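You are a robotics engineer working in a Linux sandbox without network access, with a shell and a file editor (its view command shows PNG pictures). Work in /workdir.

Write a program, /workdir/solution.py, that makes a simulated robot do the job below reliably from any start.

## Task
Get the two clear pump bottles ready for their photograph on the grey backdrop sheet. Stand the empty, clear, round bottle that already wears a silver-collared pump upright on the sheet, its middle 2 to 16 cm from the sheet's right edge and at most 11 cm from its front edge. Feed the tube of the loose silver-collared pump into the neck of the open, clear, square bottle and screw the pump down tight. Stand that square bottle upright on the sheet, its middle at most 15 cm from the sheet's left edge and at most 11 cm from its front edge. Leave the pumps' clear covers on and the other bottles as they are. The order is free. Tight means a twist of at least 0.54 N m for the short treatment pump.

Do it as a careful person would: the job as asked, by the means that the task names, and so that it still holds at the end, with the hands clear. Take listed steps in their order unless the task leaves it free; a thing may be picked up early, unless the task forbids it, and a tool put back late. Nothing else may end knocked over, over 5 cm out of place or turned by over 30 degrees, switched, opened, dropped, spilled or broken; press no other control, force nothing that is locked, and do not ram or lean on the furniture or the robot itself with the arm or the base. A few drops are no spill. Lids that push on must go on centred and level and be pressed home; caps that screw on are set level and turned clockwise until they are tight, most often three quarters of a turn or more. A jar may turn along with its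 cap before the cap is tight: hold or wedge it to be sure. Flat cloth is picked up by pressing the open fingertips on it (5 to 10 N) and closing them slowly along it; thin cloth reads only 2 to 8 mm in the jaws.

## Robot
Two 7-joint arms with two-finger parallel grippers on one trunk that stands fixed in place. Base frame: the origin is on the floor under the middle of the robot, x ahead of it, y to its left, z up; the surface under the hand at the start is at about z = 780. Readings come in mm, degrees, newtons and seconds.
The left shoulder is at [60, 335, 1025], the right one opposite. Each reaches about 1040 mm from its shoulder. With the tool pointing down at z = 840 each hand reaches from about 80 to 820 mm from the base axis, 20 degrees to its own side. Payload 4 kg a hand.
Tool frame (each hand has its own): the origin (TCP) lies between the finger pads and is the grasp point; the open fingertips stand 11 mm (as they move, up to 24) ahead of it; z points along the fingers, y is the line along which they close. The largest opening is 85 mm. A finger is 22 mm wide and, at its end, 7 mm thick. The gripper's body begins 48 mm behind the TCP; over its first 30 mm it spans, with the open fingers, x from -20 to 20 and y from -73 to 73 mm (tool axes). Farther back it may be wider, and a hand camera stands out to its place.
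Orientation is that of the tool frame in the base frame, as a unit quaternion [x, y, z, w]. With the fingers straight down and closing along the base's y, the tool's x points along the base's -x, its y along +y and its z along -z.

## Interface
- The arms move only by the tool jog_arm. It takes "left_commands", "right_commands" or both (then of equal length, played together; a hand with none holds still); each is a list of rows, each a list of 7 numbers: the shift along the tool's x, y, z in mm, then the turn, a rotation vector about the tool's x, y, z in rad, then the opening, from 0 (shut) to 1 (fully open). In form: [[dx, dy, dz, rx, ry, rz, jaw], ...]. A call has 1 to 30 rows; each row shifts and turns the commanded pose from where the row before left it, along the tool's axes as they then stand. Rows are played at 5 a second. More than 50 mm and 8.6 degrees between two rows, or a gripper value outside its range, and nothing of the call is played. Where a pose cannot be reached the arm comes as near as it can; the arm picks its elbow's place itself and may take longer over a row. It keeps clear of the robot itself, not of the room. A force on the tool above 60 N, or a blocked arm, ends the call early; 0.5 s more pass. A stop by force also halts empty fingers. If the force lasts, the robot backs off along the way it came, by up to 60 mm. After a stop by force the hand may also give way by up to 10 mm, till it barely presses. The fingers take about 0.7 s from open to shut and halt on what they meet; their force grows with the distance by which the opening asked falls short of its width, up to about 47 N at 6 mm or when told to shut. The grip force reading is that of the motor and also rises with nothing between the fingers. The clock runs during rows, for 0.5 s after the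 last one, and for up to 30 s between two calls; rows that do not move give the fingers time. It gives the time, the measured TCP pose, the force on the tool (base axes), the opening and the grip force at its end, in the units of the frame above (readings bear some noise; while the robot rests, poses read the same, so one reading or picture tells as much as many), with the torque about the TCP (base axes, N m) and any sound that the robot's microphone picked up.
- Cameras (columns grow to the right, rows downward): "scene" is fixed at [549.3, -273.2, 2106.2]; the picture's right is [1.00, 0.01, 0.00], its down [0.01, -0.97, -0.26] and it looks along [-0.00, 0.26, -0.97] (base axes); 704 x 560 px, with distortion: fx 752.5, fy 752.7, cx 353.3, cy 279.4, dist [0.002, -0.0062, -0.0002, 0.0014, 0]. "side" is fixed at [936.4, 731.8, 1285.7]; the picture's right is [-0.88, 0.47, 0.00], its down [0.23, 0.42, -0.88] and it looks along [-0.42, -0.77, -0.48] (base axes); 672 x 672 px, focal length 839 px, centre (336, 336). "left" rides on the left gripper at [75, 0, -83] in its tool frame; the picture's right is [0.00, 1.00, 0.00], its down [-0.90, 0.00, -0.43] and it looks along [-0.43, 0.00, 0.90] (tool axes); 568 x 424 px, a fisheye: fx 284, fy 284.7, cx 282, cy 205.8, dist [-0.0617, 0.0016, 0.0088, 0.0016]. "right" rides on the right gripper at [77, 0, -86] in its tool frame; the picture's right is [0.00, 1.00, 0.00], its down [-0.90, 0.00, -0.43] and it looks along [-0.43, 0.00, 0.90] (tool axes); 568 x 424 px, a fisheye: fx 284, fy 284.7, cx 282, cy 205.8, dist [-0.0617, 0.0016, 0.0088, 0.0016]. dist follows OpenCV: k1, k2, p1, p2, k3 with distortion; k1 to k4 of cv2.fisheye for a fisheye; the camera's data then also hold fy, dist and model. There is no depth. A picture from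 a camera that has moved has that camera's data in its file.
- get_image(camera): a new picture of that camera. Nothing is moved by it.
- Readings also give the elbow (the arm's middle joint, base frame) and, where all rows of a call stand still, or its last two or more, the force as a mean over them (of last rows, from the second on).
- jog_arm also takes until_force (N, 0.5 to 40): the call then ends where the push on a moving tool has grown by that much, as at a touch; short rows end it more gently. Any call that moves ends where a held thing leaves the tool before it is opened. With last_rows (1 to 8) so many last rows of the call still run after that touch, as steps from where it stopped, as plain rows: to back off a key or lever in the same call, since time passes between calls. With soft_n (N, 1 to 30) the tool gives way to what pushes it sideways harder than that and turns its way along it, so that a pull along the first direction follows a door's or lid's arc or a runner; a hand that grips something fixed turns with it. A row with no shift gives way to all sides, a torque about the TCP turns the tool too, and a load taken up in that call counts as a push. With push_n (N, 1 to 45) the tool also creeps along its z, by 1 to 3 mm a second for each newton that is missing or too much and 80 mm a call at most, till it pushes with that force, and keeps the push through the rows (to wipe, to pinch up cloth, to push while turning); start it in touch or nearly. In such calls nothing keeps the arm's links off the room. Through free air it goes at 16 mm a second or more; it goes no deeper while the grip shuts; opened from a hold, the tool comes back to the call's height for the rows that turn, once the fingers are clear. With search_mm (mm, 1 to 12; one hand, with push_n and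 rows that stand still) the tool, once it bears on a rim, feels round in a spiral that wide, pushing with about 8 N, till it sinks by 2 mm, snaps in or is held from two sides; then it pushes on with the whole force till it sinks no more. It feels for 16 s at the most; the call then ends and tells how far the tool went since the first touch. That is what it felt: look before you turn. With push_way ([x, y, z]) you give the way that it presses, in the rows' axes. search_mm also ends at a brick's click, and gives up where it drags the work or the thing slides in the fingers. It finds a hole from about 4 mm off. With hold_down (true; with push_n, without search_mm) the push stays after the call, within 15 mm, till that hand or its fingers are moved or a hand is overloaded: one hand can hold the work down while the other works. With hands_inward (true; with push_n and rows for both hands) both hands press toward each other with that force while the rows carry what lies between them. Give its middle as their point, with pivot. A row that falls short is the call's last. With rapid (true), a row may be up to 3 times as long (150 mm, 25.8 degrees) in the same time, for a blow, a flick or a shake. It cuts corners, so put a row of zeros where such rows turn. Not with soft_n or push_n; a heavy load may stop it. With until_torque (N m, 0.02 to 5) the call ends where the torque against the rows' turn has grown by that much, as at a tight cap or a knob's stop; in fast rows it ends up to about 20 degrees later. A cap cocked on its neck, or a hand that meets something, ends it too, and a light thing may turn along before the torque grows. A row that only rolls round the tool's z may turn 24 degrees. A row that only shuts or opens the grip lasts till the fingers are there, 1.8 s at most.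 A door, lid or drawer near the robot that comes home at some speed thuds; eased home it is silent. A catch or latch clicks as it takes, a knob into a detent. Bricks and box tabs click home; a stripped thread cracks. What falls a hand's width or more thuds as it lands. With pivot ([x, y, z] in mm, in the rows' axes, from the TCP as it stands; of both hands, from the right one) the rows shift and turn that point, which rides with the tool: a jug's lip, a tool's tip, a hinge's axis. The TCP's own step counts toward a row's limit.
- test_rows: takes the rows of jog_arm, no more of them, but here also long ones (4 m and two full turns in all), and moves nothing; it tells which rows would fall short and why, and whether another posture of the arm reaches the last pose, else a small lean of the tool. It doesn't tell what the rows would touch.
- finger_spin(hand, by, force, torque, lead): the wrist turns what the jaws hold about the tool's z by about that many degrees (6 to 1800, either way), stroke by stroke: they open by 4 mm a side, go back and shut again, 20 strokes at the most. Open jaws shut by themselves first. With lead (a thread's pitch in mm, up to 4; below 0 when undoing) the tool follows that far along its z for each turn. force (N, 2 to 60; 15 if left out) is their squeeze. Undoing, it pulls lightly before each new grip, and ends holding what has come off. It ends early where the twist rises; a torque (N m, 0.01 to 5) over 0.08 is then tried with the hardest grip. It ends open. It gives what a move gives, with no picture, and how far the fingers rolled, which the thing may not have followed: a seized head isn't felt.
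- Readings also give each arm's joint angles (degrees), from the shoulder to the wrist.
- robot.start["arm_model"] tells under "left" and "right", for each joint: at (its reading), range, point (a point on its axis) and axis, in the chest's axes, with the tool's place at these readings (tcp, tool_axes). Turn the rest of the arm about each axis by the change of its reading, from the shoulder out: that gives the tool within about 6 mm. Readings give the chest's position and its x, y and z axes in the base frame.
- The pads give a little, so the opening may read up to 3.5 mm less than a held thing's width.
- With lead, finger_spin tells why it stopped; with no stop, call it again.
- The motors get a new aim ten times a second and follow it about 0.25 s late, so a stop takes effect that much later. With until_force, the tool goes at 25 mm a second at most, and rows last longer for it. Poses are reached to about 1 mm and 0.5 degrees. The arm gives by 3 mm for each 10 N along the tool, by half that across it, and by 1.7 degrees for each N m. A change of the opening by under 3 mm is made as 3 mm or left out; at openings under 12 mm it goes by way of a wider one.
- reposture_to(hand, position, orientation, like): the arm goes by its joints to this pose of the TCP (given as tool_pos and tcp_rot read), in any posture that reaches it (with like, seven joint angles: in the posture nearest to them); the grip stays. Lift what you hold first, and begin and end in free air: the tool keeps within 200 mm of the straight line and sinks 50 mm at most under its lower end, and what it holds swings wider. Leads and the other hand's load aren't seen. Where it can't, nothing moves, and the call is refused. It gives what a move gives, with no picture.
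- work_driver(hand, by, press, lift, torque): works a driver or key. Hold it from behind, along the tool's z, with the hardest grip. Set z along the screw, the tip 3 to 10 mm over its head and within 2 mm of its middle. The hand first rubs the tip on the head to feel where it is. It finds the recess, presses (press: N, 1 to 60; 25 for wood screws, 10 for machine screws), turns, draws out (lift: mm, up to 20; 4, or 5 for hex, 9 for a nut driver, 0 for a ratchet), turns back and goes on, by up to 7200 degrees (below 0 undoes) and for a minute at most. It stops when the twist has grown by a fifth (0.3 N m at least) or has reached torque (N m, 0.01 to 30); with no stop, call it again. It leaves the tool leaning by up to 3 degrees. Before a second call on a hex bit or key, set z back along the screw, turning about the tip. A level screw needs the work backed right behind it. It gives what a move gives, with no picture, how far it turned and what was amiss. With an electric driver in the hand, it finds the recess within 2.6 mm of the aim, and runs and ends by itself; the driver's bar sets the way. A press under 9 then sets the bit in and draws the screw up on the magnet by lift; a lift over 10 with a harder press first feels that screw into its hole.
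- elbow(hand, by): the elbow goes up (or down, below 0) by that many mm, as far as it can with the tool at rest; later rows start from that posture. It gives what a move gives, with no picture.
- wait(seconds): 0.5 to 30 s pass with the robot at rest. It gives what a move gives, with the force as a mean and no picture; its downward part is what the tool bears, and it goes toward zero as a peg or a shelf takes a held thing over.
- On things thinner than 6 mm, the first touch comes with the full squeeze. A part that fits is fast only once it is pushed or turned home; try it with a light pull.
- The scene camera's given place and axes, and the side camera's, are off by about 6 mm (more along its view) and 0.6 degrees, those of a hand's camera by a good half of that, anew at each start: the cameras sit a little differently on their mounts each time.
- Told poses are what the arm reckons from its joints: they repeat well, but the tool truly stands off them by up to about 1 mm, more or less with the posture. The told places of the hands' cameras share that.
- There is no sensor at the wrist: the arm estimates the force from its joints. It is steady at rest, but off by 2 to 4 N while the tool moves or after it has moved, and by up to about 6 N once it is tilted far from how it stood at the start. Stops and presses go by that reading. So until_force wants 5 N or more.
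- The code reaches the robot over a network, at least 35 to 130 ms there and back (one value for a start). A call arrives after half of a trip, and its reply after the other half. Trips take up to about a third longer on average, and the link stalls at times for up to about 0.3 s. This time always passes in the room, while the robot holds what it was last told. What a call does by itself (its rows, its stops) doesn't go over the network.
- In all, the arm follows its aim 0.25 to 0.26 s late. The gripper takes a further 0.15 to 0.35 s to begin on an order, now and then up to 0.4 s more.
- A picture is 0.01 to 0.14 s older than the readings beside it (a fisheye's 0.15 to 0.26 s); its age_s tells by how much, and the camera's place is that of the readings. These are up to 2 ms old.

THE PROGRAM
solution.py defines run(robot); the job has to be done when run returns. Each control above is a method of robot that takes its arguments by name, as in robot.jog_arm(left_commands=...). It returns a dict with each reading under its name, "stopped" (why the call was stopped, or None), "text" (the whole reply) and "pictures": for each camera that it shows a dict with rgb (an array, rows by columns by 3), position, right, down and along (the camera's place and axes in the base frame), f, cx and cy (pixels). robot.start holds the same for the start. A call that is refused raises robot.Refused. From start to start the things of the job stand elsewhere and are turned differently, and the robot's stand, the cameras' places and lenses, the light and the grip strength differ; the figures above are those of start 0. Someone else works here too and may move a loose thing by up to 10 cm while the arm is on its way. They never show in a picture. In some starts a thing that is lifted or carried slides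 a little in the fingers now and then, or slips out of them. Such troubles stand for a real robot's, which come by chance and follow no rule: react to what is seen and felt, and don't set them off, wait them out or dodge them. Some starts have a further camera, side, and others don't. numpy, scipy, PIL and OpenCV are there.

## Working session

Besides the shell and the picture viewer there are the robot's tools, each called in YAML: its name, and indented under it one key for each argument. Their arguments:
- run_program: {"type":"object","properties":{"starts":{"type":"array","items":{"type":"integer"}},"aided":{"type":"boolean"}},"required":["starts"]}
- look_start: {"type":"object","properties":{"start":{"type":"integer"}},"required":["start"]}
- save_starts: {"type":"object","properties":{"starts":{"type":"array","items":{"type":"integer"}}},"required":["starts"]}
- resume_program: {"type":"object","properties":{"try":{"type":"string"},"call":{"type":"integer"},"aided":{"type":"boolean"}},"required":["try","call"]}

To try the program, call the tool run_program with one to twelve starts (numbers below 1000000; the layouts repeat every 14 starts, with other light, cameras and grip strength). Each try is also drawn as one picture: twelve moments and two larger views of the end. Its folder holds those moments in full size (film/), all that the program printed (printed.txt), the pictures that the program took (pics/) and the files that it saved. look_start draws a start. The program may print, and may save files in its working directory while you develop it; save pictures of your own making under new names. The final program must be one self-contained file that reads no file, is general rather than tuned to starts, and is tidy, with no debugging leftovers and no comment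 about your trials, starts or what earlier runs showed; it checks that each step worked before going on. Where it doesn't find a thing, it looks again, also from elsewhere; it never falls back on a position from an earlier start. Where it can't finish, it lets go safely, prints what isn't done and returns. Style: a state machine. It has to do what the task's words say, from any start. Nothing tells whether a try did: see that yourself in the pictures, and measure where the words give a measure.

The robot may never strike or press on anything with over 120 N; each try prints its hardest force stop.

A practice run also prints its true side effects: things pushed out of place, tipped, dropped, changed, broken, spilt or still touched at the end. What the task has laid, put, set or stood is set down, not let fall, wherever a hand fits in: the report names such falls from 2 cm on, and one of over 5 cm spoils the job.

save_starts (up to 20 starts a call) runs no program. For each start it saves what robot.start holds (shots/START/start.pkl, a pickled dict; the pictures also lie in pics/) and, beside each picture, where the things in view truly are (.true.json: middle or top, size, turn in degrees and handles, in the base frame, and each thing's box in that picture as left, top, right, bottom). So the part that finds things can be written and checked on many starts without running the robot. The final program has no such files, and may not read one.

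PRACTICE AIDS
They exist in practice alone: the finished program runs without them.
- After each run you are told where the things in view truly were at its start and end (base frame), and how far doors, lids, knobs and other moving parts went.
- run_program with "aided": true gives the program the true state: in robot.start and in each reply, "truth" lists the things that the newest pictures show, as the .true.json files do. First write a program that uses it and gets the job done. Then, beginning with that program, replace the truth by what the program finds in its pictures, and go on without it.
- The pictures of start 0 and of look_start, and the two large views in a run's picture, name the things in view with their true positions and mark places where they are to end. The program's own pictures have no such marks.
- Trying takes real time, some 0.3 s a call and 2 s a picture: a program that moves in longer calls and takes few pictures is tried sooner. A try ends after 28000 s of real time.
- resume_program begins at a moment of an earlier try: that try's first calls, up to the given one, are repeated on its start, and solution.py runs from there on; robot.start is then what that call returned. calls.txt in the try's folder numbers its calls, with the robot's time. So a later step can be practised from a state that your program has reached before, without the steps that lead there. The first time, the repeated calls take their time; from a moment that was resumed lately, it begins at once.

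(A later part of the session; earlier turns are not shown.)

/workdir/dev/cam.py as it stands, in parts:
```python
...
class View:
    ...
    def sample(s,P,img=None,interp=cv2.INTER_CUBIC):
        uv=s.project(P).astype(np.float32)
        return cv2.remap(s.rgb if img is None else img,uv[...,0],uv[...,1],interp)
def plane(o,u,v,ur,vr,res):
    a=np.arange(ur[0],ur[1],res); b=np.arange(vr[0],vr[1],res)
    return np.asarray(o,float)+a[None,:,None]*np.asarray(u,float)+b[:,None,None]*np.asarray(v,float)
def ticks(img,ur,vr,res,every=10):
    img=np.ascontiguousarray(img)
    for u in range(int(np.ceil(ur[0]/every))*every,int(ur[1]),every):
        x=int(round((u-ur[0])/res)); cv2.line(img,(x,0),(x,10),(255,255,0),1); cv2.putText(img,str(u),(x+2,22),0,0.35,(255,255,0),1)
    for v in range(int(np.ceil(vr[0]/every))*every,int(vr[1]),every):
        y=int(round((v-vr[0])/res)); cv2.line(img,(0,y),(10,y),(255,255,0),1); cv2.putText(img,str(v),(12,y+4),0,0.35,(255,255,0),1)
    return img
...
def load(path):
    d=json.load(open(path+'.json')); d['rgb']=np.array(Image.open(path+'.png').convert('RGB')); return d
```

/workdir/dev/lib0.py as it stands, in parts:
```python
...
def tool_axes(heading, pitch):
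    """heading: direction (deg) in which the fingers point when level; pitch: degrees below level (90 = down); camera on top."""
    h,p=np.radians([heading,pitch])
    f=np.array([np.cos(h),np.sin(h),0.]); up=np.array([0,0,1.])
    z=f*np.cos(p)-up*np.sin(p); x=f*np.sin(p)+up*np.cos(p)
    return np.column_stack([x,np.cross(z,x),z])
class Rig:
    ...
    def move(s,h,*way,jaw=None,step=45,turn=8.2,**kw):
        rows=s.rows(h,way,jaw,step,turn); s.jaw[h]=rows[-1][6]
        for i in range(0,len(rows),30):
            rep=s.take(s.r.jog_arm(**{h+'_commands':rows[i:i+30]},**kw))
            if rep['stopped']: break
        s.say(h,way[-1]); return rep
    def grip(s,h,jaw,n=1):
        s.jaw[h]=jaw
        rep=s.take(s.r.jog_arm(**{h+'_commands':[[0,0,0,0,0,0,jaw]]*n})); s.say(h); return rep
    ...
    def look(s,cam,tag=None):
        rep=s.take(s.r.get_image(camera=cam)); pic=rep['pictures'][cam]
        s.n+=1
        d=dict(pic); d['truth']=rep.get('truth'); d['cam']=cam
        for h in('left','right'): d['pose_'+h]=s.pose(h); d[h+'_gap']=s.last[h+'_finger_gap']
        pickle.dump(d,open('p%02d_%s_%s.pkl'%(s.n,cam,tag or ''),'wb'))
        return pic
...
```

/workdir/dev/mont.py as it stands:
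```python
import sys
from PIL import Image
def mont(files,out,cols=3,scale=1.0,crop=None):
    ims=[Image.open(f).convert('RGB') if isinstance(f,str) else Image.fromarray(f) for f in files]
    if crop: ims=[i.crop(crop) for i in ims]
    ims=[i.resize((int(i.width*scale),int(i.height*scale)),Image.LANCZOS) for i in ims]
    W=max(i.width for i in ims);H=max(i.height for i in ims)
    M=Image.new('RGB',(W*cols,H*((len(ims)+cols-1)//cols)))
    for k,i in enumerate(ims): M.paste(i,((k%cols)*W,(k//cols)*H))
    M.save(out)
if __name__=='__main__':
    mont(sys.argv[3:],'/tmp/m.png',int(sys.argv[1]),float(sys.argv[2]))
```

View /tmp/m.png

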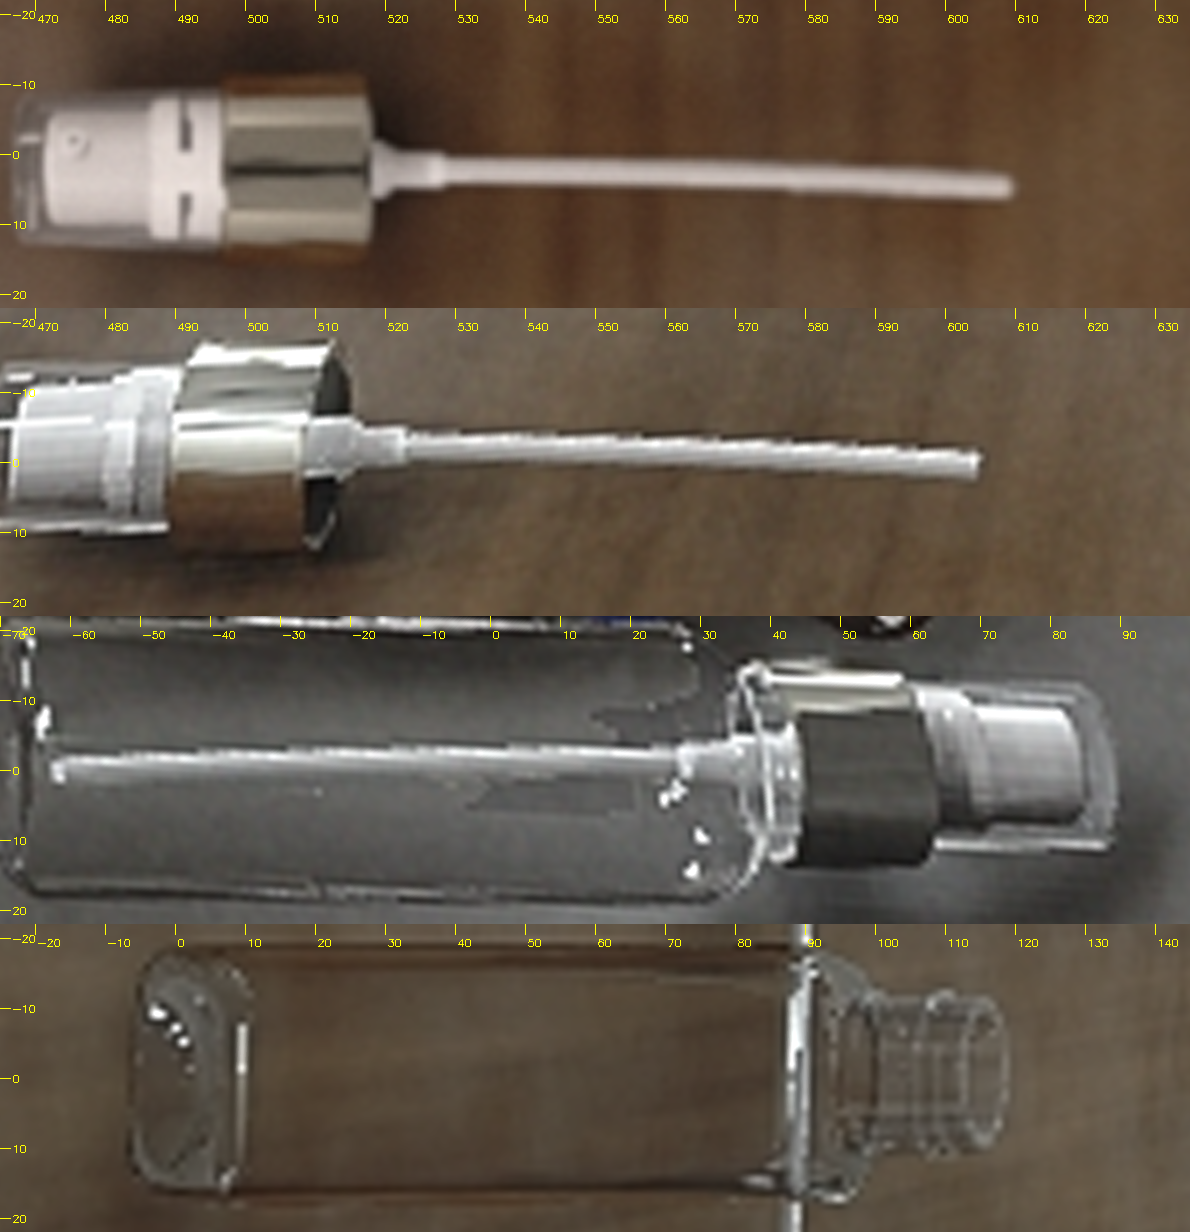

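```bash
cd /workdir/dev; cat > e2.py <<'EOF'
def run(robot):
    g=Rig(robot)
    side=robot.start['pictures']['side']; c=np.array(side['position'])
    g.move('left',([400,420,1100],tool_axes(200,90)))
    p=np.array([540,-60,870.]); d=c-p; h=np.degrees(np.arctan2(d[1],d[0]))
    g.move('right',(p+[0,0,100],tool_axes(h+90,90)),(p,None))
    g.look('side','xz')
    g.move('right',(p,tool_axes(h,90)))
    g.look('side','yz')
    for j in (27/85,0):
        g.grip('right',j,3); g.look('side','yz'); g.look('right','shut')
EOF
cat lib0.py e2.py > ../solution.py
```

```text
(no output)
```

run_program:
  starts: [6]
  aided: true

```text
start 6: the program ran to its end; ended at 12 s after 11 calls; force stops 0; side effects: none; picture: runs/004_start6/film.png
truly, at the start (base frame, mm): round bottle middle [808.0, -134.0, 799.0], turned 103.0 degrees; backdrop's right end top [768.0, -265.0, 780.0], turned -90.0 degrees; square bottle middle [600.0, 16.0, 838.0], turned -29.0 degrees; backdrop's left end top [768.0, 168.0, 780.0], turned -90.0 degrees; overcap middle [537.0, -204.0, 793.0], turned -90.0 degrees; clear square bottle pump head middle [535.0, -204.0, 793.0], slid to -0.0 (shut 0.0, open 5.0); short treatment pump middle [603.0, -204.0, 793.0], turned -90.0 degrees; round bottle middle [767.0, 11.0, 799.0], turned 2.0 degrees
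truly, at the end (base frame, mm): round bottle middle [808.0, -134.0, 799.0], turned 103.0 degrees; backdrop's right end top [768.0, -265.0, 780.0], turned -90.0 degrees; square bottle middle [600.0, 16.0, 838.0], turned -29.0 degrees; backdrop's left end top [768.0, 168.0, 780.0], turned -90.0 degrees; clear square bottle pump head middle [535.0, -204.0, 793.0], slid to -0.0 (shut 0.0, open 5.0); overcap middle [537.0, -204.0, 793.0], turned -90.0 degrees; short treatment pump middle [603.0, -204.0, 793.0], turned -90.0 degrees; round bottle middle [767.0, 11.0, 799.0], turned 2.0 degrees; round bottle middle [805.0, 11.0, 799.0], turned 2.0 degrees; round bottle middle [843.0, 12.0, 799.0], turned 1.0 degrees; treatment pump middle [818.0, -131.0, 799.0], turned 103.0 degrees; round bottle middle [880.0, 14.0, 799.0], turned -179.0 degrees; clear round bottle pump head middle [889.0, -115.0, 799.0], slid to -0.0 (shut 0.0, open 5.0); overcap middle [887.0, -116.0, 799.0], turned 103.0 degrees
truly, parts that move: clear square bottle pump head slides from 0 (shut) to 5 (open) mm: -0 at the start, -0 to -0 on the way, -0 at the end; clear round bottle pump head slides from 0 (shut) to 5 (open) mm: -0 at the start, -0 to -0 on the way, -0 at the end
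t2.8 l [ 400.4  419.2 1099.3]  ep [ 0.4 -0.8 -0.7] eR 0.19 F [1.0, 0.8, 2.0] T [-0.11, 0.0, -0.07] gap 85.2 0.0 J [-42, 7, -30, 90, 4, 84, 171] stop: None
t5.5 r [540.2 -60.2 869.9]  ep [ 0.2 -0.2 -0.1] F [1.0, -0.8, -0.1] T [0.23, 0.07, -0.02] gap 85.2 0.1 J [2, 55, -58, 77, 47, 73, 112] stop: None
t8.3 r [540.  -59.4 870. ]  ep [0.  0.6 0. ] eR 0.17 F [1.1, -1.0, -0.9] T [0.33, 0.16, 0.02] gap 85.2 0.1 J [9, 48, -39, 78, 31, 65, 32] stop: None
t10.3 r [540.1 -59.7 870.1]  F [1.9, -0.9, 0.0] T [0.19, 0.29, 0.12] gap 26.8 0.1 J [9, 48, -39, 78, 31, 65, 32] stop: None
t12.2 r [540.1 -59.7 870. ]  F [2.0, -1.0, 0.1] T [0.18, 0.3, 0.13] gap 0.0 45.5 J [9, 48, -39, 78, 31, 65, 32] stop: None
```

```bash
cd /workdir/dev; rm /tmp/m.png; python3 - <<'EOF'
import sys,glob; sys.path.insert(0,'/workdir/dev')
from cam import *; from mont import mont
R='/workdir/runs/004_start6/'
out=[]
for f,ax in (('p01_side_xz',0),('p02_side_yz',1),('p03_side_yz',1)):
    d=pickle.load(open(R+f+'.pkl','rb')); v=View(d); p,Q=d['pose_right']
    ur,vr=(-90,120) if ax==0 else (-90,90),(-200,35); res=.4
    im=v.sample(plane(p,Q[:,ax],Q[:,2],ur,vr,res)); im=(255*(im/255.)**.6).astype(np.uint8)
    out.append(ticks(im,ur,vr,res,20))
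mont(out,'/tmp/m.png',3)
EOF
```

```text
(no output)
```

View /tmp/m.png

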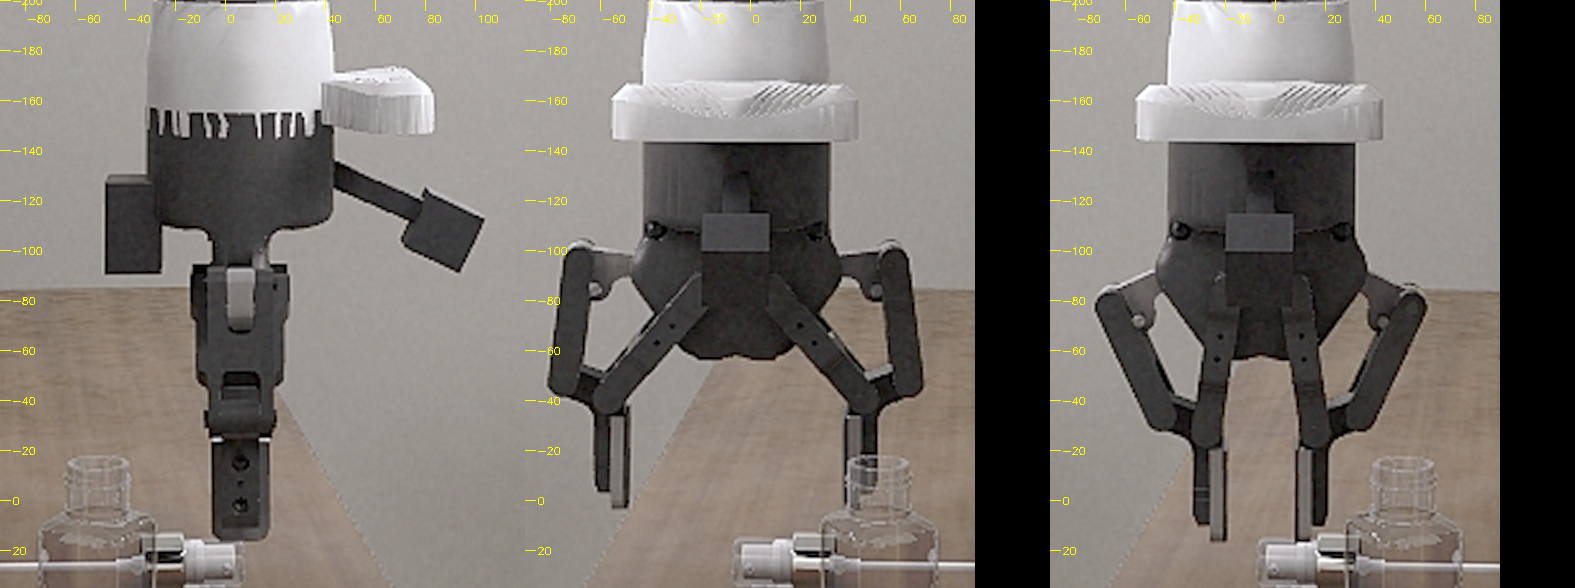

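```bash
cd /workdir/dev; cat > lib1.py <<'EOF'
import math, pickle, time
import numpy as np, cv2
from scipy.spatial.transform import Rotation as Rot
UP=np.array([0,0,1.])
def way(h): return np.array([math.cos(math.radians(h)),math.sin(math.radians(h)),0.])
def tool_axes(heading, pitch):
    p=math.radians(pitch); f=way(heading)
    z=f*np.cos(p)-UP*np.sin(p); x=f*np.sin(p)+UP*np.cos(p)
    return np.column_stack([x,np.cross(z,x),z])
def near(a,ref,period=360): return a-period*round((a-ref)/period)
class Rig:
    def __init__(s,robot):
        s.r=robot; s.last=robot.start; s.jaw={h:min(1,robot.start[h+'_finger_gap']/85) for h in('left','right')}; s.n=0
        s.truth=robot.start.get('truth'); s.head={'left':-180,'right':180}
    def take(s,rep):
        if 'left_tool_pos' in rep: s.last=rep
        if rep.get('truth'): s.truth=rep['truth']
        for k in rep:
            if 'sound' in k or 'heard' in k: print('   SOUND',k,rep[k])
        return rep
    def pose(s,h):
        return np.array(s.last[h+'_tool_pos'],float),Rot.from_quat(s.last[h+'_tcp_rot']).as_matrix()
    def hp(s,h):
        p,R=s.pose(h); y=R[:,1]
        head=near(math.degrees(math.atan2(y[0],-y[1])),s.head[h])
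        return p,head,math.degrees(math.atan2(-R[2,2],R[:,2]@way(head)))
    def rows(s,h,pts,jaw=None,step=40,turn=8.0):
        p,R=s.pose(h); _,a,b=s.hp(h); rows=[]
        jaw=s.jaw[h] if jaw is None else jaw/85
        for w in pts:
            q=p if w[0] is None else np.asarray(w[0],float); a2=w[1] if len(w)>1 else a; b2=w[2] if len(w)>2 else b
            n=max(1,math.ceil(np.linalg.norm(q-p)/step),math.ceil(math.hypot(a2-a,b2-b)/turn))
            for i in range(1,n+1):
                Q=tool_axes(a+(a2-a)*i/n,b+(b2-b)*i/n)
                rows.append([*map(float,R.T@(q-p)/n),*map(float,Rot.from_matrix(R.T@Q).as_rotvec()),float(jaw)]); R=Q
            p,a,b=q,a2,b2
        return rows,(p,a,b)
    def move(s,h,*pts,jaw=None,step=40,turn=8.0,rest=0,**kw):
        rows,goal=s.rows(h,pts,jaw,step,turn); s.jaw[h]=rows[-1][6]
        rows+=[[0,0,0,0,0,0,s.jaw[h]]]*rest
        for i in range(0,len(rows),30):
            rep=s.take(s.r.jog_arm(**{h+'_commands':rows[i:i+30]},**kw))
            if rep['stopped']: break
        s.head[h]=goal[1]; s.say(h,goal); return rep
    def grip(s,h,mm,n=1):
        s.jaw[h]=mm/85
        rep=s.take(s.r.jog_arm(**{h+'_commands':[[0,0,0,0,0,0,mm/85]]*n})); s.say(h); return rep
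    def say(s,h,goal=None):
        p,R=s.pose(h); l=s.last; e=''
        if goal is not None:
            e+=' ep %.1f'%np.linalg.norm(p-goal[0])+' eR %.1f'%np.degrees(Rot.from_matrix(R.T@tool_axes(*goal[1:])).magnitude())
        print('t%.0f'%l['time'],h[0],p,np.round(s.hp(h)[1:]).astype(int),e,'F',l[h+'_force'],'Tz',l[h+'_torque'][2],'gap',l[h+'_finger_gap'],l[h+'_grasp_force'],'J',np.round(l[h+'_joint angles']).astype(int).tolist(),'ez',int(l[h+'_elbow'][2]),l['stopped'] or '')
    def look(s,cam,tag=None):
        rep=s.take(s.r.get_image(camera=cam)); pic=rep['pictures'][cam]
        s.n+=1
        d=dict(pic); d['truth']=rep.get('truth'); d['cam']=cam
        for h in('left','right'): d['pose_'+h]=s.pose(h); d[h+'_gap']=s.last[h+'_finger_gap']
        pickle.dump(d,open('p%02d_%s_%s.pkl'%(s.n,cam,tag or ''),'wb'))
        return pic
    def thing(s,name,k=0):
        return [x for x in s.truth if x['name']==name][k]
    def tell(s,*names):
        for n in names:
            for x in s.truth:
                if x['name']==n: print('   TRUE',n,x.get('centre'),x.get('yaw'),x.get('tilt')); break
    def extra(s,rep):
        print('   >>',[l for l in rep['text'].split('\n') if not l.startswith(('left_','right_','chest','time'))])
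EOF
cat > e3.py <<'EOF'
def run(robot):
    g=Rig(robot); Z=780.; P='short treatment pump'; S='square bottle'
    sq=g.thing(S); c=np.array(sq['centre']); c[2]=Z
    pm=g.thing(P); rb=g.thing('round bottle'); GL=np.array(g.thing("backdrop's left end")['top']); GR=np.array(g.thing("backdrop's right end")['top'])
    g.move('right',([430,-280,1050],150,90))
    hd=near(sq['yaw'],-50,90)
    g.move('left',(c+77*way(-90)+170*UP,-90,90)); g.look('left','top')
    def side(c,hd,back=0,up=0): return (c-(5+back)*way(hd)+(55+up)*UP,hd,10)
    g.move('left',(c-110*way(hd)+200*UP,hd,60),side(c,hd,70,20)); g.look('left','pre')
    g.move('left',side(c,hd)); g.grip('left',0); g.look('left','held'); g.tell(S)
    W=np.array([GL[0]-150,20,Z]); HL=-50
    g.move('left',side(c,hd,0,8),side(W,HL,0,8)); g.move('left',side(W,HL,0,-2),until_force=6)
    g.grip('left',45); g.move('left',side(W,HL)); g.grip('left',0); g.look('left','work'); g.tell(S)
    top=near(pm['yaw']-90,180); col=np.array(pm['centre'])+45*way(top)
    R=tool_axes(top,110)
    g.move('right',(col+77*way(top+180)+110*UP,top,90),jaw=60); g.look('right','pump')
    gp=col-R[:,2]*(807-793.5)/-R[2,2]
    g.move('right',(gp-60*R[:,2],top,110)); g.look('right','prepump'); g.move('right',(gp,)); g.grip('right',0); g.look('right','gotpump'); g.tell(P)
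    off=R.T@(col-gp); HR=HL+90; Q=tool_axes(HR,20)
    at=lambda c,h:(c+h*UP-Q@off,HR,20)
    g.move('right',(gp+60*UP,),(W-130*way(HR)+250*UP,HR,20),at(W,116+106.5+12)); g.look('left','tip'); g.look('right','tip'); g.look('side','tip'); g.tell(P,S)
    g.move('right',at(W,116+13+10),until_force=6); g.look('left','in'); g.look('right','in'); g.tell(P,S)
    rep=g.move('right',at(W,100+13),until_force=6,step=2); g.extra(rep); g.look('left','down'); g.look('side','down'); g.tell(P,S)
    g.grip('right',50); g.look('left','free'); g.tell(P,S,'overcap')
    p,_,_=g.hp('right')
    g.move('right',(p-50*Q[:,2],),(W+200*UP,HR+90,90)); g.look('right','over'); g.look('side','over'); g.tell(P,S,'overcap')
    g.move('right',(W+132*UP,),jaw=45); g.look('right','around'); g.grip('right',0); g.look('side','collar'); g.look('left','collar'); g.tell(P,S)
    for i in range(3):
        rep=g.take(robot.finger_spin(hand='right',by=720,force=25,torque=0.65,lead=3)); g.say('right'); g.extra(rep); g.look('left','spun'); g.tell(P,S)
        if 'twist' in rep['text']: break
EOF
cat lib1.py e3.py > ../solution.py
```

```text
(no output)
```

run_program:
  starts: [0]
  aided: true

```text
start 0: the program ran to its end; ended at 68 s after 47 calls; force stops 0; side effects: square clear tipped; pump square is still touched; pump square overcap was dropped, not set down; picture: runs/005_start0/film.png
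truly, at the start (base frame, mm): round bottle middle [758.0, -34.0, 799.0], turned 103.0 degrees; backdrop's right end top [718.0, -165.0, 780.0], turned -90.0 degrees; square bottle middle [567.0, 110.0, 838.0], turned 72.0 degrees; backdrop's left end top [718.0, 268.0, 780.0], turned -90.0 degrees; overcap middle [487.0, -121.0, 794.0], turned -89.0 degrees; clear square bottle pump head middle [485.0, -121.0, 794.0], slid to -0.0 (shut 0.0, open 5.0); short treatment pump middle [553.0, -121.0, 794.0], turned -89.0 degrees; round bottle middle [717.0, 111.0, 799.0], turned 2.0 degrees
truly, at the end (base frame, mm): round bottle middle [758.0, -34.0, 799.0], turned 103.0 degrees; backdrop's right end top [718.0, -165.0, 780.0], turned -90.0 degrees; square bottle middle [627.0, 95.0, 799.0], turned 79.0 degrees; backdrop's left end top [718.0, 268.0, 780.0], turned -90.0 degrees; short treatment pump middle [528.0, -20.0, 817.0], turned -180.0 degrees; clear square bottle pump head middle [478.0, -59.0, 794.0], slid to -0.0 (shut 0.0, open 5.0); overcap middle [479.0, -57.0, 794.0], turned -180.0 degrees; round bottle middle [717.0, 111.0, 799.0], turned 2.0 degrees; round bottle middle [755.0, 111.0, 799.0], turned 2.0 degrees; round bottle middle [793.0, 112.0, 799.0], turned 1.0 degrees; treatment pump middle [768.0, -31.0, 799.0], turned 103.0 degrees; clear round bottle pump head middle [839.0, -15.0, 799.0], slid to -0.0 (shut 0.0, open 5.0); overcap middle [837.0, -16.0, 799.0], turned 103.0 degrees; round bottle middle [830.0, 114.0, 799.0], turned -179.0 degrees; slim bottle middle [795.0, 410.0, 854.0], turned -90.0 degrees
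truly, parts that move: clear square bottle pump head slides from 0 (shut) to 5 (open) mm: -0 at the start, -0 to -0 on the way, -0 at the end; clear lotion sample bottle pump head slides from 0 (shut) to 5 (open) mm: -0 at the start, -0 to -0 on the way, -0 at the end; clear round bottle pump head slides from 0 (shut) to 5 (open) mm: -0 at the start, -0 to -0 on the way, -0 at the end
orce on the tool changed by as much as was asked; the commanded pose now lies on the row's line, as far along as the tool got
   >> ["right joints allow a turn about the tool's z of: [320.0, -330.0]", "stopped in row 4 (right hand): the force on the tool changed by as much as was asked; the commanded pose now lies on the row's line, as far along as the tool got"]
   TRUE short treatment pump [567.0, 22.0, 901.0] 44.0 1
   TRUE square bottle [627.0, 95.0, 799.0] 79.0 90
t52 r [557.   12.2 949.7] [40 20]  F [-3.9, 1.4, -1.0] Tz -0.46 gap 49.9 0.0 J [-17, 73, -79, 130, -20, -65, 77] ez 1155 
   TRUE short treatment pump [554.0, 5.0, 896.0] 53.0 21
   TRUE square bottle [627.0, 95.0, 799.0] 79.0 90
   TRUE overcap [539.0, -14.0, 957.0] 53.0 21
   SOUND heard thud
t57 r [568.4  20.  980.6] [130  90]  ep 0.7 eR 0.3 F [-0.3, 2.0, 0.1] Tz -0.03 gap 49.9 0.1 J [30, 47, -13, 48, 10, 86, 91] ez 1312 
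   TRUE short treatment pump [528.0, -19.0, 817.0] -180.0 110
   TRUE square bottle [627.0, 95.0, 799.0] 79.0 90
   TRUE overcap [479.0, -57.0, 794.0] -180.0 110
t59 r [567.4  20.3 911.3] [130  90]  ep 1.0 eR 0.2 F [-0.4, 0.5, 0.6] Tz 0.09 gap 44.8 0.0 J [30, 49, -11, 57, 9, 75, 90] ez 1301 
t61 r [567.4  20.3 911.3] [130  90]  F [-0.6, 0.1, -0.3] Tz 0.01 gap 0.0 36.9 J [30, 49, -11, 57, 9, 75, 91] ez 1301 
   TRUE short treatment pump [528.0, -20.0, 817.0] -180.0 110
   TRUE square bottle [627.0, 95.0, 799.0] 79.0 90
t63 r [567.4  20.3 911.3] [130  90]  F [-0.6, 0.0, -0.3] Tz 0.0 gap 0.0 37.0 J [30, 49, -11, 57, 9, 75, 91] ez 1301 the jaws are shut, and hold nothing
   >> ['fingers rolled: 0.0', 'strokes: 0', 'stopped: the jaws are shut, and hold nothing']
   TRUE short treatment pump [528.0, -20.0, 817.0] -180.0 110
   TRUE square bottle [627.0, 95.0, 799.0] 79.0 90
t66 r [567.4  20.3 911.3] [130  90]  F [-0.6, 0.2, -0.3] Tz 0.03 gap 0.0 36.9 J [30, 49, -11, 57, 9, 75, 91] ez 1301 the jaws are shut, and hold nothing
   >> ['fingers rolled: 0.0', 'strokes: 0', 'stopped: the jaws are shut, and hold nothing']
   TRUE short treatment pump [528.0, -20.0, 817.0] -180.0 110
   TRUE square bottle [627.0, 95.0, 799.0] 79.0 90
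t68 r [567.4  20.3 911.3] [130  90]  F [-0.5, 0.2, -0.5] Tz 0.02 gap 0.0 36.4 J [30, 49, -11, 57, 9, 75, 91] ez 1301 the jaws are shut, and hold nothing
   >> ['fingers rolled: 0.0', 'strokes: 0', 'stopped: the jaws are shut, and hold nothing']
   TRUE short treatment pump [528.0, -20.0, 817.0] -180.0 110
   TRUE square bottle [627.0, 95.0, 799.0] 79.0 90
```

```bash
cd /workdir; head -24 runs/005_start0/printed.txt | cut -c1-260
```

```text
t2 r [ 430.2 -279.3 1050.2] [150  90]  ep 0.8 eR 0.2 F [-0.8, 0.7, 1.0] Tz 0.04 gap 85.1 0.0 J [-18, 12, -31, 94, 6, 76, 136] ez 1437 
t5 l [567.5  33.2 950.3] [-90  90]  ep 0.6 eR 0.5 F [-0.7, 0.8, 0.4] Tz 0.12 gap 85.1 0.1 J [29, 43, -2, 61, 2, 77, 58] ez 1334 
t9 l [475.5 140.3 931.1] [-18  41]  ep 79.0 eR 30.6 F [-2.1, -1.2, 2.3] Tz 0.45 gap 85.1 0.0 J [61, 18, 38, 145, 5, -29, -17] ez 1423 
t15 l [491.  135.1 915.5] [-18  35]  ep 110.0 eR 25.4 F [-1.2, -1.3, 1.7] Tz 0.31 gap 85.1 0.0 J [-18, 64, -85, 145, -50, -88, 62] ez 1217 
t17 l [491.  135.2 915.5] [-18  35]  F [-1.3, -1.3, 1.7] Tz 0.29 gap 0.0 33.3 J [-18, 64, -85, 145, -50, -88, 62] ez 1217 
   TRUE square bottle [567.0, 110.0, 838.0] 72.0 0
t18 l [496.2 133.5 912.8] [-18  35]  ep 147.0 eR 40.3 F [-1.7, 0.4, 3.1] Tz 0.26 gap 0.0 33.4 J [-17, 66, -86, 145, -49, -90, 63] ez 1199 
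t25 l [564.6  23.2 833.5] [-50  10]  ep 0.8 eR 0.1 F [-0.8, -1.1, 2.9] Tz 0.48 gap 0.0 33.3 J [-33, 101, -66, 125, 21, -46, 82] ez 948 
t26 l [564.5  23.9 833.6] [-50  10]  F [-0.5, -1.2, 2.5] Tz 0.52 gap 44.8 0.1 J [-33, 101, -66, 125, 22, -46, 82] ez 946 
t27 l [564.4  23.8 834.4] [-50  10]  ep 0.7 eR 0.1 F [-0.6, -1.3, 2.5] Tz 0.52 gap 44.8 0.0 J [-33, 101, -66, 125, 21, -46, 82] ez 947 
t29 l [564.5  23.9 834.4] [-50  10]  F [-0.6, -1.3, 2.5] Tz 0.53 gap 0.0 37.9 J [-33, 101, -66, 125, 21, -46, 82] ez 947 
   TRUE square bottle [627.0, 95.0, 799.0] 79.0 90
t32 r [ 585.5 -123.5  905.2] [181  90]  ep 3.3 eR 0.5 F [-1.1, 1.5, -0.7] Tz -0.07 gap 60.5 0.0 J [5, 45, -33, 72, 25, 70, 142] ez 1322 
t34 r [ 482.  -122.2  863.7] [181 110]  ep 0.6 eR 0.1 F [-0.6, 2.2, -1.8] Tz -0.1 gap 60.5 0.0 J [17, 28, -22, 115, 47, 29, 107] ez 1396 
t35 r [ 503.8 -120.9  807.6] [181 110]  ep 1.2 eR 0.3 F [-2.1, 1.6, -0.8] Tz 0.07 gap 60.5 0.0 J [22, 36, -14, 115, 56, 22, 99] ez 1367 
t37 r [ 503.9 -120.8  807.9] [181 110]  F [-2.2, 0.0, 2.3] Tz 0.02 gap 27.2 47.1 J [22, 36, -13, 115, 56, 22, 98] ez 1367 
   TRUE short treatment pump [553.0, -120.0, 794.0] -90.0 90
t44 r [ 555.3   12.8 1015.4] [42 21]  ep 4.9 eR 2.0 F [-4.7, -0.4, -1.8] Tz -0.31 gap 27.2 46.8 J [-21, 63, -86, 127, -33, -56, 81] ez 1221 
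   TRUE short treatment pump [565.0, 22.0, 966.0] 45.0 2
   TRUE square bottle [627.0, 95.0, 799.0] 79.0 90
t49 r [557.   12.4 952.1] [40 20]  ep 28.2 eR 0.4 F [-4.3, 1.1, -1.2] Tz -0.38 gap 27.2 46.8 J [-17, 73, -79, 130, -20, -65, 78] ez 1152 stopped in row 3 (right hand): the force on the tool changed by as much as was asked; the commanded pose now lies on the ro
   TRUE short treatment pump [567.0, 22.0, 903.0] 44.0 1
   TRUE square bottle [627.0, 95.0, 799.0] 79.0 90
t50 r [557.   12.3 950.1] [40 20]  ep 52.2 eR 0.5 F [-3.4, 1.0, 0.2] Tz -0.42 gap 27.2 46.5 J [-17, 73, -79, 130, -20, -65, 77] ez 1152 stopped in row 4 (right hand): the force on the tool changed by as much as was asked; the commanded pose now lies on the row
```

```bash
cd /workdir/dev; python3 - <<'EOF'
s=open('lib1.py').read()
s=s.replace("s.head[h]=goal[1]; s.say(h,goal); return rep","""s.head[h]=goal[1]; s.say(h,goal)
        if not rep['stopped'] and not kw and np.linalg.norm(s.pose(h)[0]-goal[0])>8: raise RuntimeError('short')
        return rep""").replace("l['stopped'] or '')","(l['stopped'] or '')[:70])")
open('lib1.py','w').write(s)
EOF
cat > e3.py <<'EOF'
def run(robot):
    g=Rig(robot); Z=780.; P='short treatment pump'; S='square bottle'
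    sq=g.thing(S); c=np.array(sq['centre']); c[2]=Z
    pm=g.thing(P); rb=g.thing('round bottle'); GL=np.array(g.thing("backdrop's left end")['top']); GR=np.array(g.thing("backdrop's right end")['top'])
    g.move('right',([430,-280,1050],150,90))
    HL=-70; hd=near(sq['yaw'],HL,90)
    g.move('left',(c+77*way(-90)+170*UP,-90,90)); g.look('left','top')
    def side(c,hd,back=0,up=0): return (c-(5+back)*way(hd)+(55+up)*UP,hd,10)
    W=np.array([GL[0]-155,40,Z])
    g.move('left',(c+150*UP,hd,90),jaw=60); g.look('left','pretop'); g.move('left',(c+88*UP,)); g.grip('left',0); g.look('left','topheld'); g.tell(S)
    g.move('left',(c+93*UP,),(W+93*UP,HL),step=20); g.move('left',(W+86*UP,),until_force=5); g.grip('left',60); g.tell(S)
    g.move('left',(W+160*UP,),(W-70*way(HL)+170*UP,HL,60),side(W,HL,50,15)); g.look('left','pre')
    g.move('left',side(W,HL)); g.grip('left',0); g.look('left','held'); g.tell(S)
    top=near(pm['yaw']-90,180); col=np.array(pm['centre'])+45*way(top)
    R=tool_axes(top,110)
    g.move('right',(col+77*way(top+180)+110*UP,top,90),jaw=60); g.look('right','pump')
    gp=col-R[:,2]*(807-793.5)/-R[2,2]
    g.move('right',(gp-60*R[:,2],top,110)); g.look('right','prepump'); g.move('right',(gp,)); g.grip('right',0); g.look('right','gotpump'); g.tell(P)
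    off=R.T@(col-gp); HR=HL+100; Q=tool_axes(HR,20)
    at=lambda c,h:(c+h*UP-Q@off,HR,20)
    g.move('right',(gp+60*UP,),(W-120*way(90)+250*UP,HR+20,20),at(W,116+106.5+12),rest=2); g.look('left','tip'); g.look('right','tip'); g.look('side','tip'); g.tell(P,S)
    g.move('right',at(W,116+13+10),until_force=6); g.look('left','in'); g.look('right','in'); g.tell(P,S)
    rep=g.move('right',at(W,100+13),until_force=6,step=2); g.extra(rep); g.look('left','down'); g.look('side','down'); g.tell(P,S)
    g.grip('right',50); g.look('left','free'); g.tell(P,S,'overcap')
    p,_,_=g.hp('right')
    g.move('right',(p-50*Q[:,2],),(W+200*UP-50*way(HR),HR+30,60),(W+200*UP,HR+90,90)); g.look('right','over'); g.look('side','over'); g.tell(P,S,'overcap')
    g.move('right',(W+132*UP,),jaw=45); g.look('right','around'); g.grip('right',0); g.look('side','collar'); g.look('left','collar'); g.tell(P,S)
    for i in range(3):
        rep=g.take(robot.finger_spin(hand='right',by=720,force=25,torque=0.65,lead=3)); g.say('right'); g.extra(rep); g.look('left','spun'); g.tell(P,S)
        if 'twist' in rep['text']: break
EOF
cat lib1.py e3.py > ../solution.py
```

```text
(no output)
```

run_program:
  starts: [0]
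  aided: true

```text
start 0: the program ran to its end; ended at 91 s after 45 calls; force stops 0; side effects: pump square on the floor; pump square overcap on the floor; square clear is still touched; pump square overcap was dropped, not set down; picture: runs/006_start0/film.png
truly, at the start (base frame, mm): round bottle middle [758.0, -34.0, 799.0], turned 103.0 degrees; backdrop's right end top [718.0, -165.0, 780.0], turned -90.0 degrees; square bottle middle [567.0, 110.0, 838.0], turned 72.0 degrees; backdrop's left end top [718.0, 268.0, 780.0], turned -90.0 degrees; overcap middle [487.0, -121.0, 794.0], turned -89.0 degrees; clear square bottle pump head middle [485.0, -121.0, 794.0], slid to -0.0 (shut 0.0, open 5.0); short treatment pump middle [553.0, -121.0, 794.0], turned -89.0 degrees; round bottle middle [717.0, 111.0, 799.0], turned 2.0 degrees
truly, at the end (base frame, mm): round bottle middle [758.0, -34.0, 799.0], turned 103.0 degrees; backdrop's right end top [718.0, -165.0, 780.0], turned -90.0 degrees; square bottle middle [562.0, 39.0, 838.0], turned 109.0 degrees; backdrop's left end top [718.0, 268.0, 780.0], turned -90.0 degrees; round bottle middle [717.0, 111.0, 799.0], turned 2.0 degrees; round bottle middle [755.0, 111.0, 799.0], turned 2.0 degrees; round bottle middle [793.0, 112.0, 799.0], turned 1.0 degrees; treatment pump middle [768.0, -31.0, 799.0], turned 103.0 degrees; round bottle middle [830.0, 114.0, 799.0], turned -179.0 degrees; clear round bottle pump head middle [839.0, -15.0, 799.0], slid to -0.0 (shut 0.0, open 5.0); overcap middle [837.0, -16.0, 799.0], turned 103.0 degrees; slim bottle middle [795.0, 410.0, 854.0], turned -90.0 degrees
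truly, parts that move: clear square bottle pump head slides from 0 (shut) to 5 (open) mm: -0 at the start, -0 to -0 on the way, -0 at the end; clear lotion sample bottle pump head slides from 0 (shut) to 5 (open) mm: -0 at the start, -0 to -0 on the way, -0 at the end; clear round bottle pump head slides from 0 (shut) to 5 (open) mm: -0 at the start, -0 to -0 on the way, -0 at the end
4 -122.3  808.9] [181 110]  F [-2.5, 1.5, -1.6] Tz -0.13 gap 27.2 46.7 J [22, 36, -13, 115, 55, 22, 100] ez 1367 
   TRUE short treatment pump [553.0, -122.0, 794.0] -90.0 90
t37 r [ 549.7   33.8 1019.2] [30 20]  ep 1.7 eR 0.6 F [-4.2, 1.3, -2.6] Tz -0.35 gap 27.2 46.5 J [-6, 58, -81, 126, -37, -75, 69] ez 1251 
   TRUE short treatment pump [562.0, 42.0, 970.0] 34.0 1
   TRUE square bottle [562.0, 39.0, 838.0] 109.0 0
t39 r [ 549.4   33.8 1006.9] [31 19]  ep 83.0 eR 0.8 F [-4.9, 2.3, -1.0] Tz -0.6 gap 27.2 46.5 J [-5, 60, -78, 127, -35, -76, 67] ez 1243 stopped in row 1 (right hand): the force on the tool changed by as muc
   TRUE short treatment pump [562.0, 42.0, 957.0] 35.0 1
   TRUE square bottle [562.0, 39.0, 838.0] 109.0 0
t41 r [ 549.8   33.7 1007. ] [30 20]  ep 109.1 eR 0.0 F [-4.4, 1.5, -1.0] Tz -0.43 gap 27.2 46.9 J [-5, 59, -78, 127, -36, -76, 66] ez 1246 stopped in row 4 (right hand): the force on the tool changed by as muc
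   >> ["right joints allow a turn about the tool's z of: [350.0, -350.0]", "stopped in row 4 (right hand): the force on the tool changed by as much as was asked; the commanded pose now lies on the row's line, as far along as the tool got"]
   TRUE short treatment pump [562.0, 42.0, 957.0] 34.0 1
   TRUE square bottle [562.0, 39.0, 838.0] 109.0 0
   SOUND heard thud
t43 r [ 549.7   33.7 1006.9] [30 20]  F [-4.4, 0.6, -1.3] Tz -0.3 gap 49.9 0.0 J [-5, 59, -78, 127, -35, -76, 66] ez 1245 
   TRUE short treatment pump [389.0, -87.0, 814.0] -114.0 130
   TRUE square bottle [562.0, 39.0, 838.0] 109.0 0
   TRUE overcap [380.0, -38.0, 771.0] -114.0 130
   SOUND heard thud, thud, thud
t50 r [563.5  40.4 979.7] [121  90]  ep 0.7 eR 0.7 F [-1.7, -0.3, 0.1] Tz -0.02 gap 49.9 0.1 J [26, 51, -29, 44, 22, 89, 74] ez 1292 
   TRUE square bottle [562.0, 39.0, 838.0] 109.0 0
   TRUE overcap [837.0, -16.0, 799.0] 103.0 90
t51 r [563.   39.1 912.5] [120  90]  ep 1.0 eR 0.4 F [-0.6, 0.3, 0.2] Tz -0.06 gap 44.8 0.0 J [25, 52, -28, 54, 23, 78, 72] ez 1284 
t53 r [562.5  39.  912.2] [120  90]  F [-1.1, 0.2, -0.1] Tz -0.06 gap 22.1 46.9 J [25, 52, -28, 54, 23, 78, 72] ez 1283 
   TRUE square bottle [562.0, 39.0, 838.0] 109.0 0
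t91 r [562.   39.7 911.8] [17 90]  F [-0.9, 1.0, -0.6] Tz 0.02 gap 33.3 0.1 J [34, 49, -5, 56, 4, 75, -21] ez 1299 the twist at the wrist rose to the torque asked for
   >> ['fingers rolled: 271.0', 'strokes: 5', 'stopped: the twist at the wrist rose to the torque asked for']
   TRUE square bottle [562.0, 39.0, 838.0] 109.0 0
```

```bash
cd /workdir; head -20 runs/006_start0/printed.txt | cut -c1-200; cd dev; cat > show.py <<'EOF'
import sys,glob,pickle,os
from mont import mont
def show(run,pats,cols=3,scale=1.0,crop=None):
    fs=[f for p in pats for f in sorted(glob.glob(f'/workdir/runs/{run}*/*{p}*.pkl'))]
    print([os.path.basename(f) for f in fs])
    ims=[pickle.load(open(f,'rb'))['rgb'] for f in fs]
    ims=[i[124:548,52:620] if i.shape[0]==672 else i for i in ims]
    mont(ims,'/tmp/m.png',cols,scale,crop)
if __name__=='__main__':
    show(sys.argv[1],sys.argv[4:],int(sys.argv[2]),float(sys.argv[3]))
EOF
python3 show.py 006 3 1 gotpump _tip _in
```

```text
t2 r [ 430.2 -279.3 1050.2] [150  90]  ep 0.8 eR 0.2 F [-0.8, 0.7, 1.0] Tz 0.04 gap 85.1 0.0 J [-18, 12, -31, 94, 6, 76, 136] ez 1437 
t5 l [567.1  32.8 950.1] [-90  90]  ep 0.2 eR 0.2 F [0.8, -0.7, 0.2] Tz 0.09 gap 85.1 0.1 J [29, 42, -2, 62, 2, 76, 58] ez 1336 
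t7 l [567.4 110.7 930.6] [-108   90]  ep 1.0 eR 0.2 F [-0.6, -1.5, 1.3] Tz 0.08 gap 60.5 0.0 J [20, 38, -6, 73, 4, 69, 82] ez 1354 
t8 l [566.8 109.8 867.8] [-108   90]  ep 0.3 eR 0.2 F [0.6, -1.6, 0.6] Tz 0.1 gap 60.5 0.2 J [20, 42, -6, 78, 5, 60, 81] ez 1336 
t10 l [566.8 110.  867.6] [-108   90]  F [0.5, -1.6, 1.0] Tz 0.1 gap 36.5 46.8 J [20, 42, -6, 78, 5, 60, 81] ez 1335 
   TRUE square bottle [567.0, 110.0, 838.0] 72.0 0
t12 l [563.7  40.  872.6] [-70  90]  ep 0.8 eR 0.2 F [1.1, -3.3, 1.9] Tz 0.11 gap 36.5 47.1 J [31, 45, 3, 71, -2, 64, 42] ez 1321 
t13 l [562.4  39.6 867.5] [-70  90]  ep 1.7 eR 0.4 F [-1.1, -1.0, 4.1] Tz 0.25 gap 36.5 47.3 J [31, 45, 3, 72, -3, 63, 42] ez 1320 
t14 l [562.5  39.9 866.5] [-70  90]  F [-0.2, -2.7, 2.1] Tz 0.23 gap 60.5 0.1 J [31, 45, 3, 72, -3, 62, 42] ez 1319 
   TRUE square bottle [563.0, 40.0, 838.0] 110.0 0
t18 l [544.3  91.4 850.7] [-70  10]  ep 0.8 eR 0.4 F [-1.2, -1.3, 3.6] Tz 0.61 gap 60.5 0.2 J [-51, 99, -72, 114, -25, 4, 132] ez 967 
t19 l [560.9  45.1 834.4] [-70  10]  ep 0.8 eR 0.5 F [-1.7, -2.0, 3.9] Tz 0.63 gap 60.5 0.1 J [-44, 102, -74, 111, -24, 0, 131] ez 940 
t21 l [561.   44.8 834.4] [-70  10]  F [-2.6, -2.7, 4.1] Tz 0.77 gap 36.5 46.1 J [-44, 102, -74, 111, -24, 0, 131] ez 939 
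   TRUE square bottle [562.0, 39.0, 838.0] 109.0 0
t24 r [ 585.7 -122.2  905.6] [181  90]  ep 2.5 eR 0.6 F [-0.8, 1.6, -0.6] Tz -0.06 gap 60.5 0.2 J [5, 45, -33, 72, 25, 69, 142] ez 1323 
t26 r [ 482.3 -122.5  862.8] [181 110]  ep 1.1 eR 0.5 F [-0.2, 2.6, -1.1] Tz 0.01 gap 60.5 0.0 J [17, 28, -21, 115, 46, 29, 108] ez 1397 
t28 r [ 503.3 -122.2  809. ] [181 110]  ep 1.5 eR 0.2 F [-2.5, 1.6, -1.6] Tz -0.11 gap 60.5 0.0 J [22, 36, -13, 115, 55, 22, 100] ez 1367 
t30 r [ 503.4 -122.3  808.9] [181 110]  F [-2.5, 1.5, -1.6] Tz -0.13 gap 27.2 46.7 J [22, 36, -13, 115, 55, 22, 100] ez 1367 
   TRUE short treatment pump [553.0, -122.0, 794.0] -90.0 90
t37 r [ 549.7   33.8 1019.2] [30 20]  ep 1.7 eR 0.6 F [-4.2, 1.3, -2.6] Tz -0.35 gap 27.2 46.5 J [-6, 58, -81, 126, -37, -75, 69] ez 1251 
['p08_right_gotpump.pkl', 'p09_left_tip.pkl', 'p10_right_tip.pkl', 'p11_side_tip.pkl', 'p12_left_in.pkl', 'p13_right_in.pkl']
```

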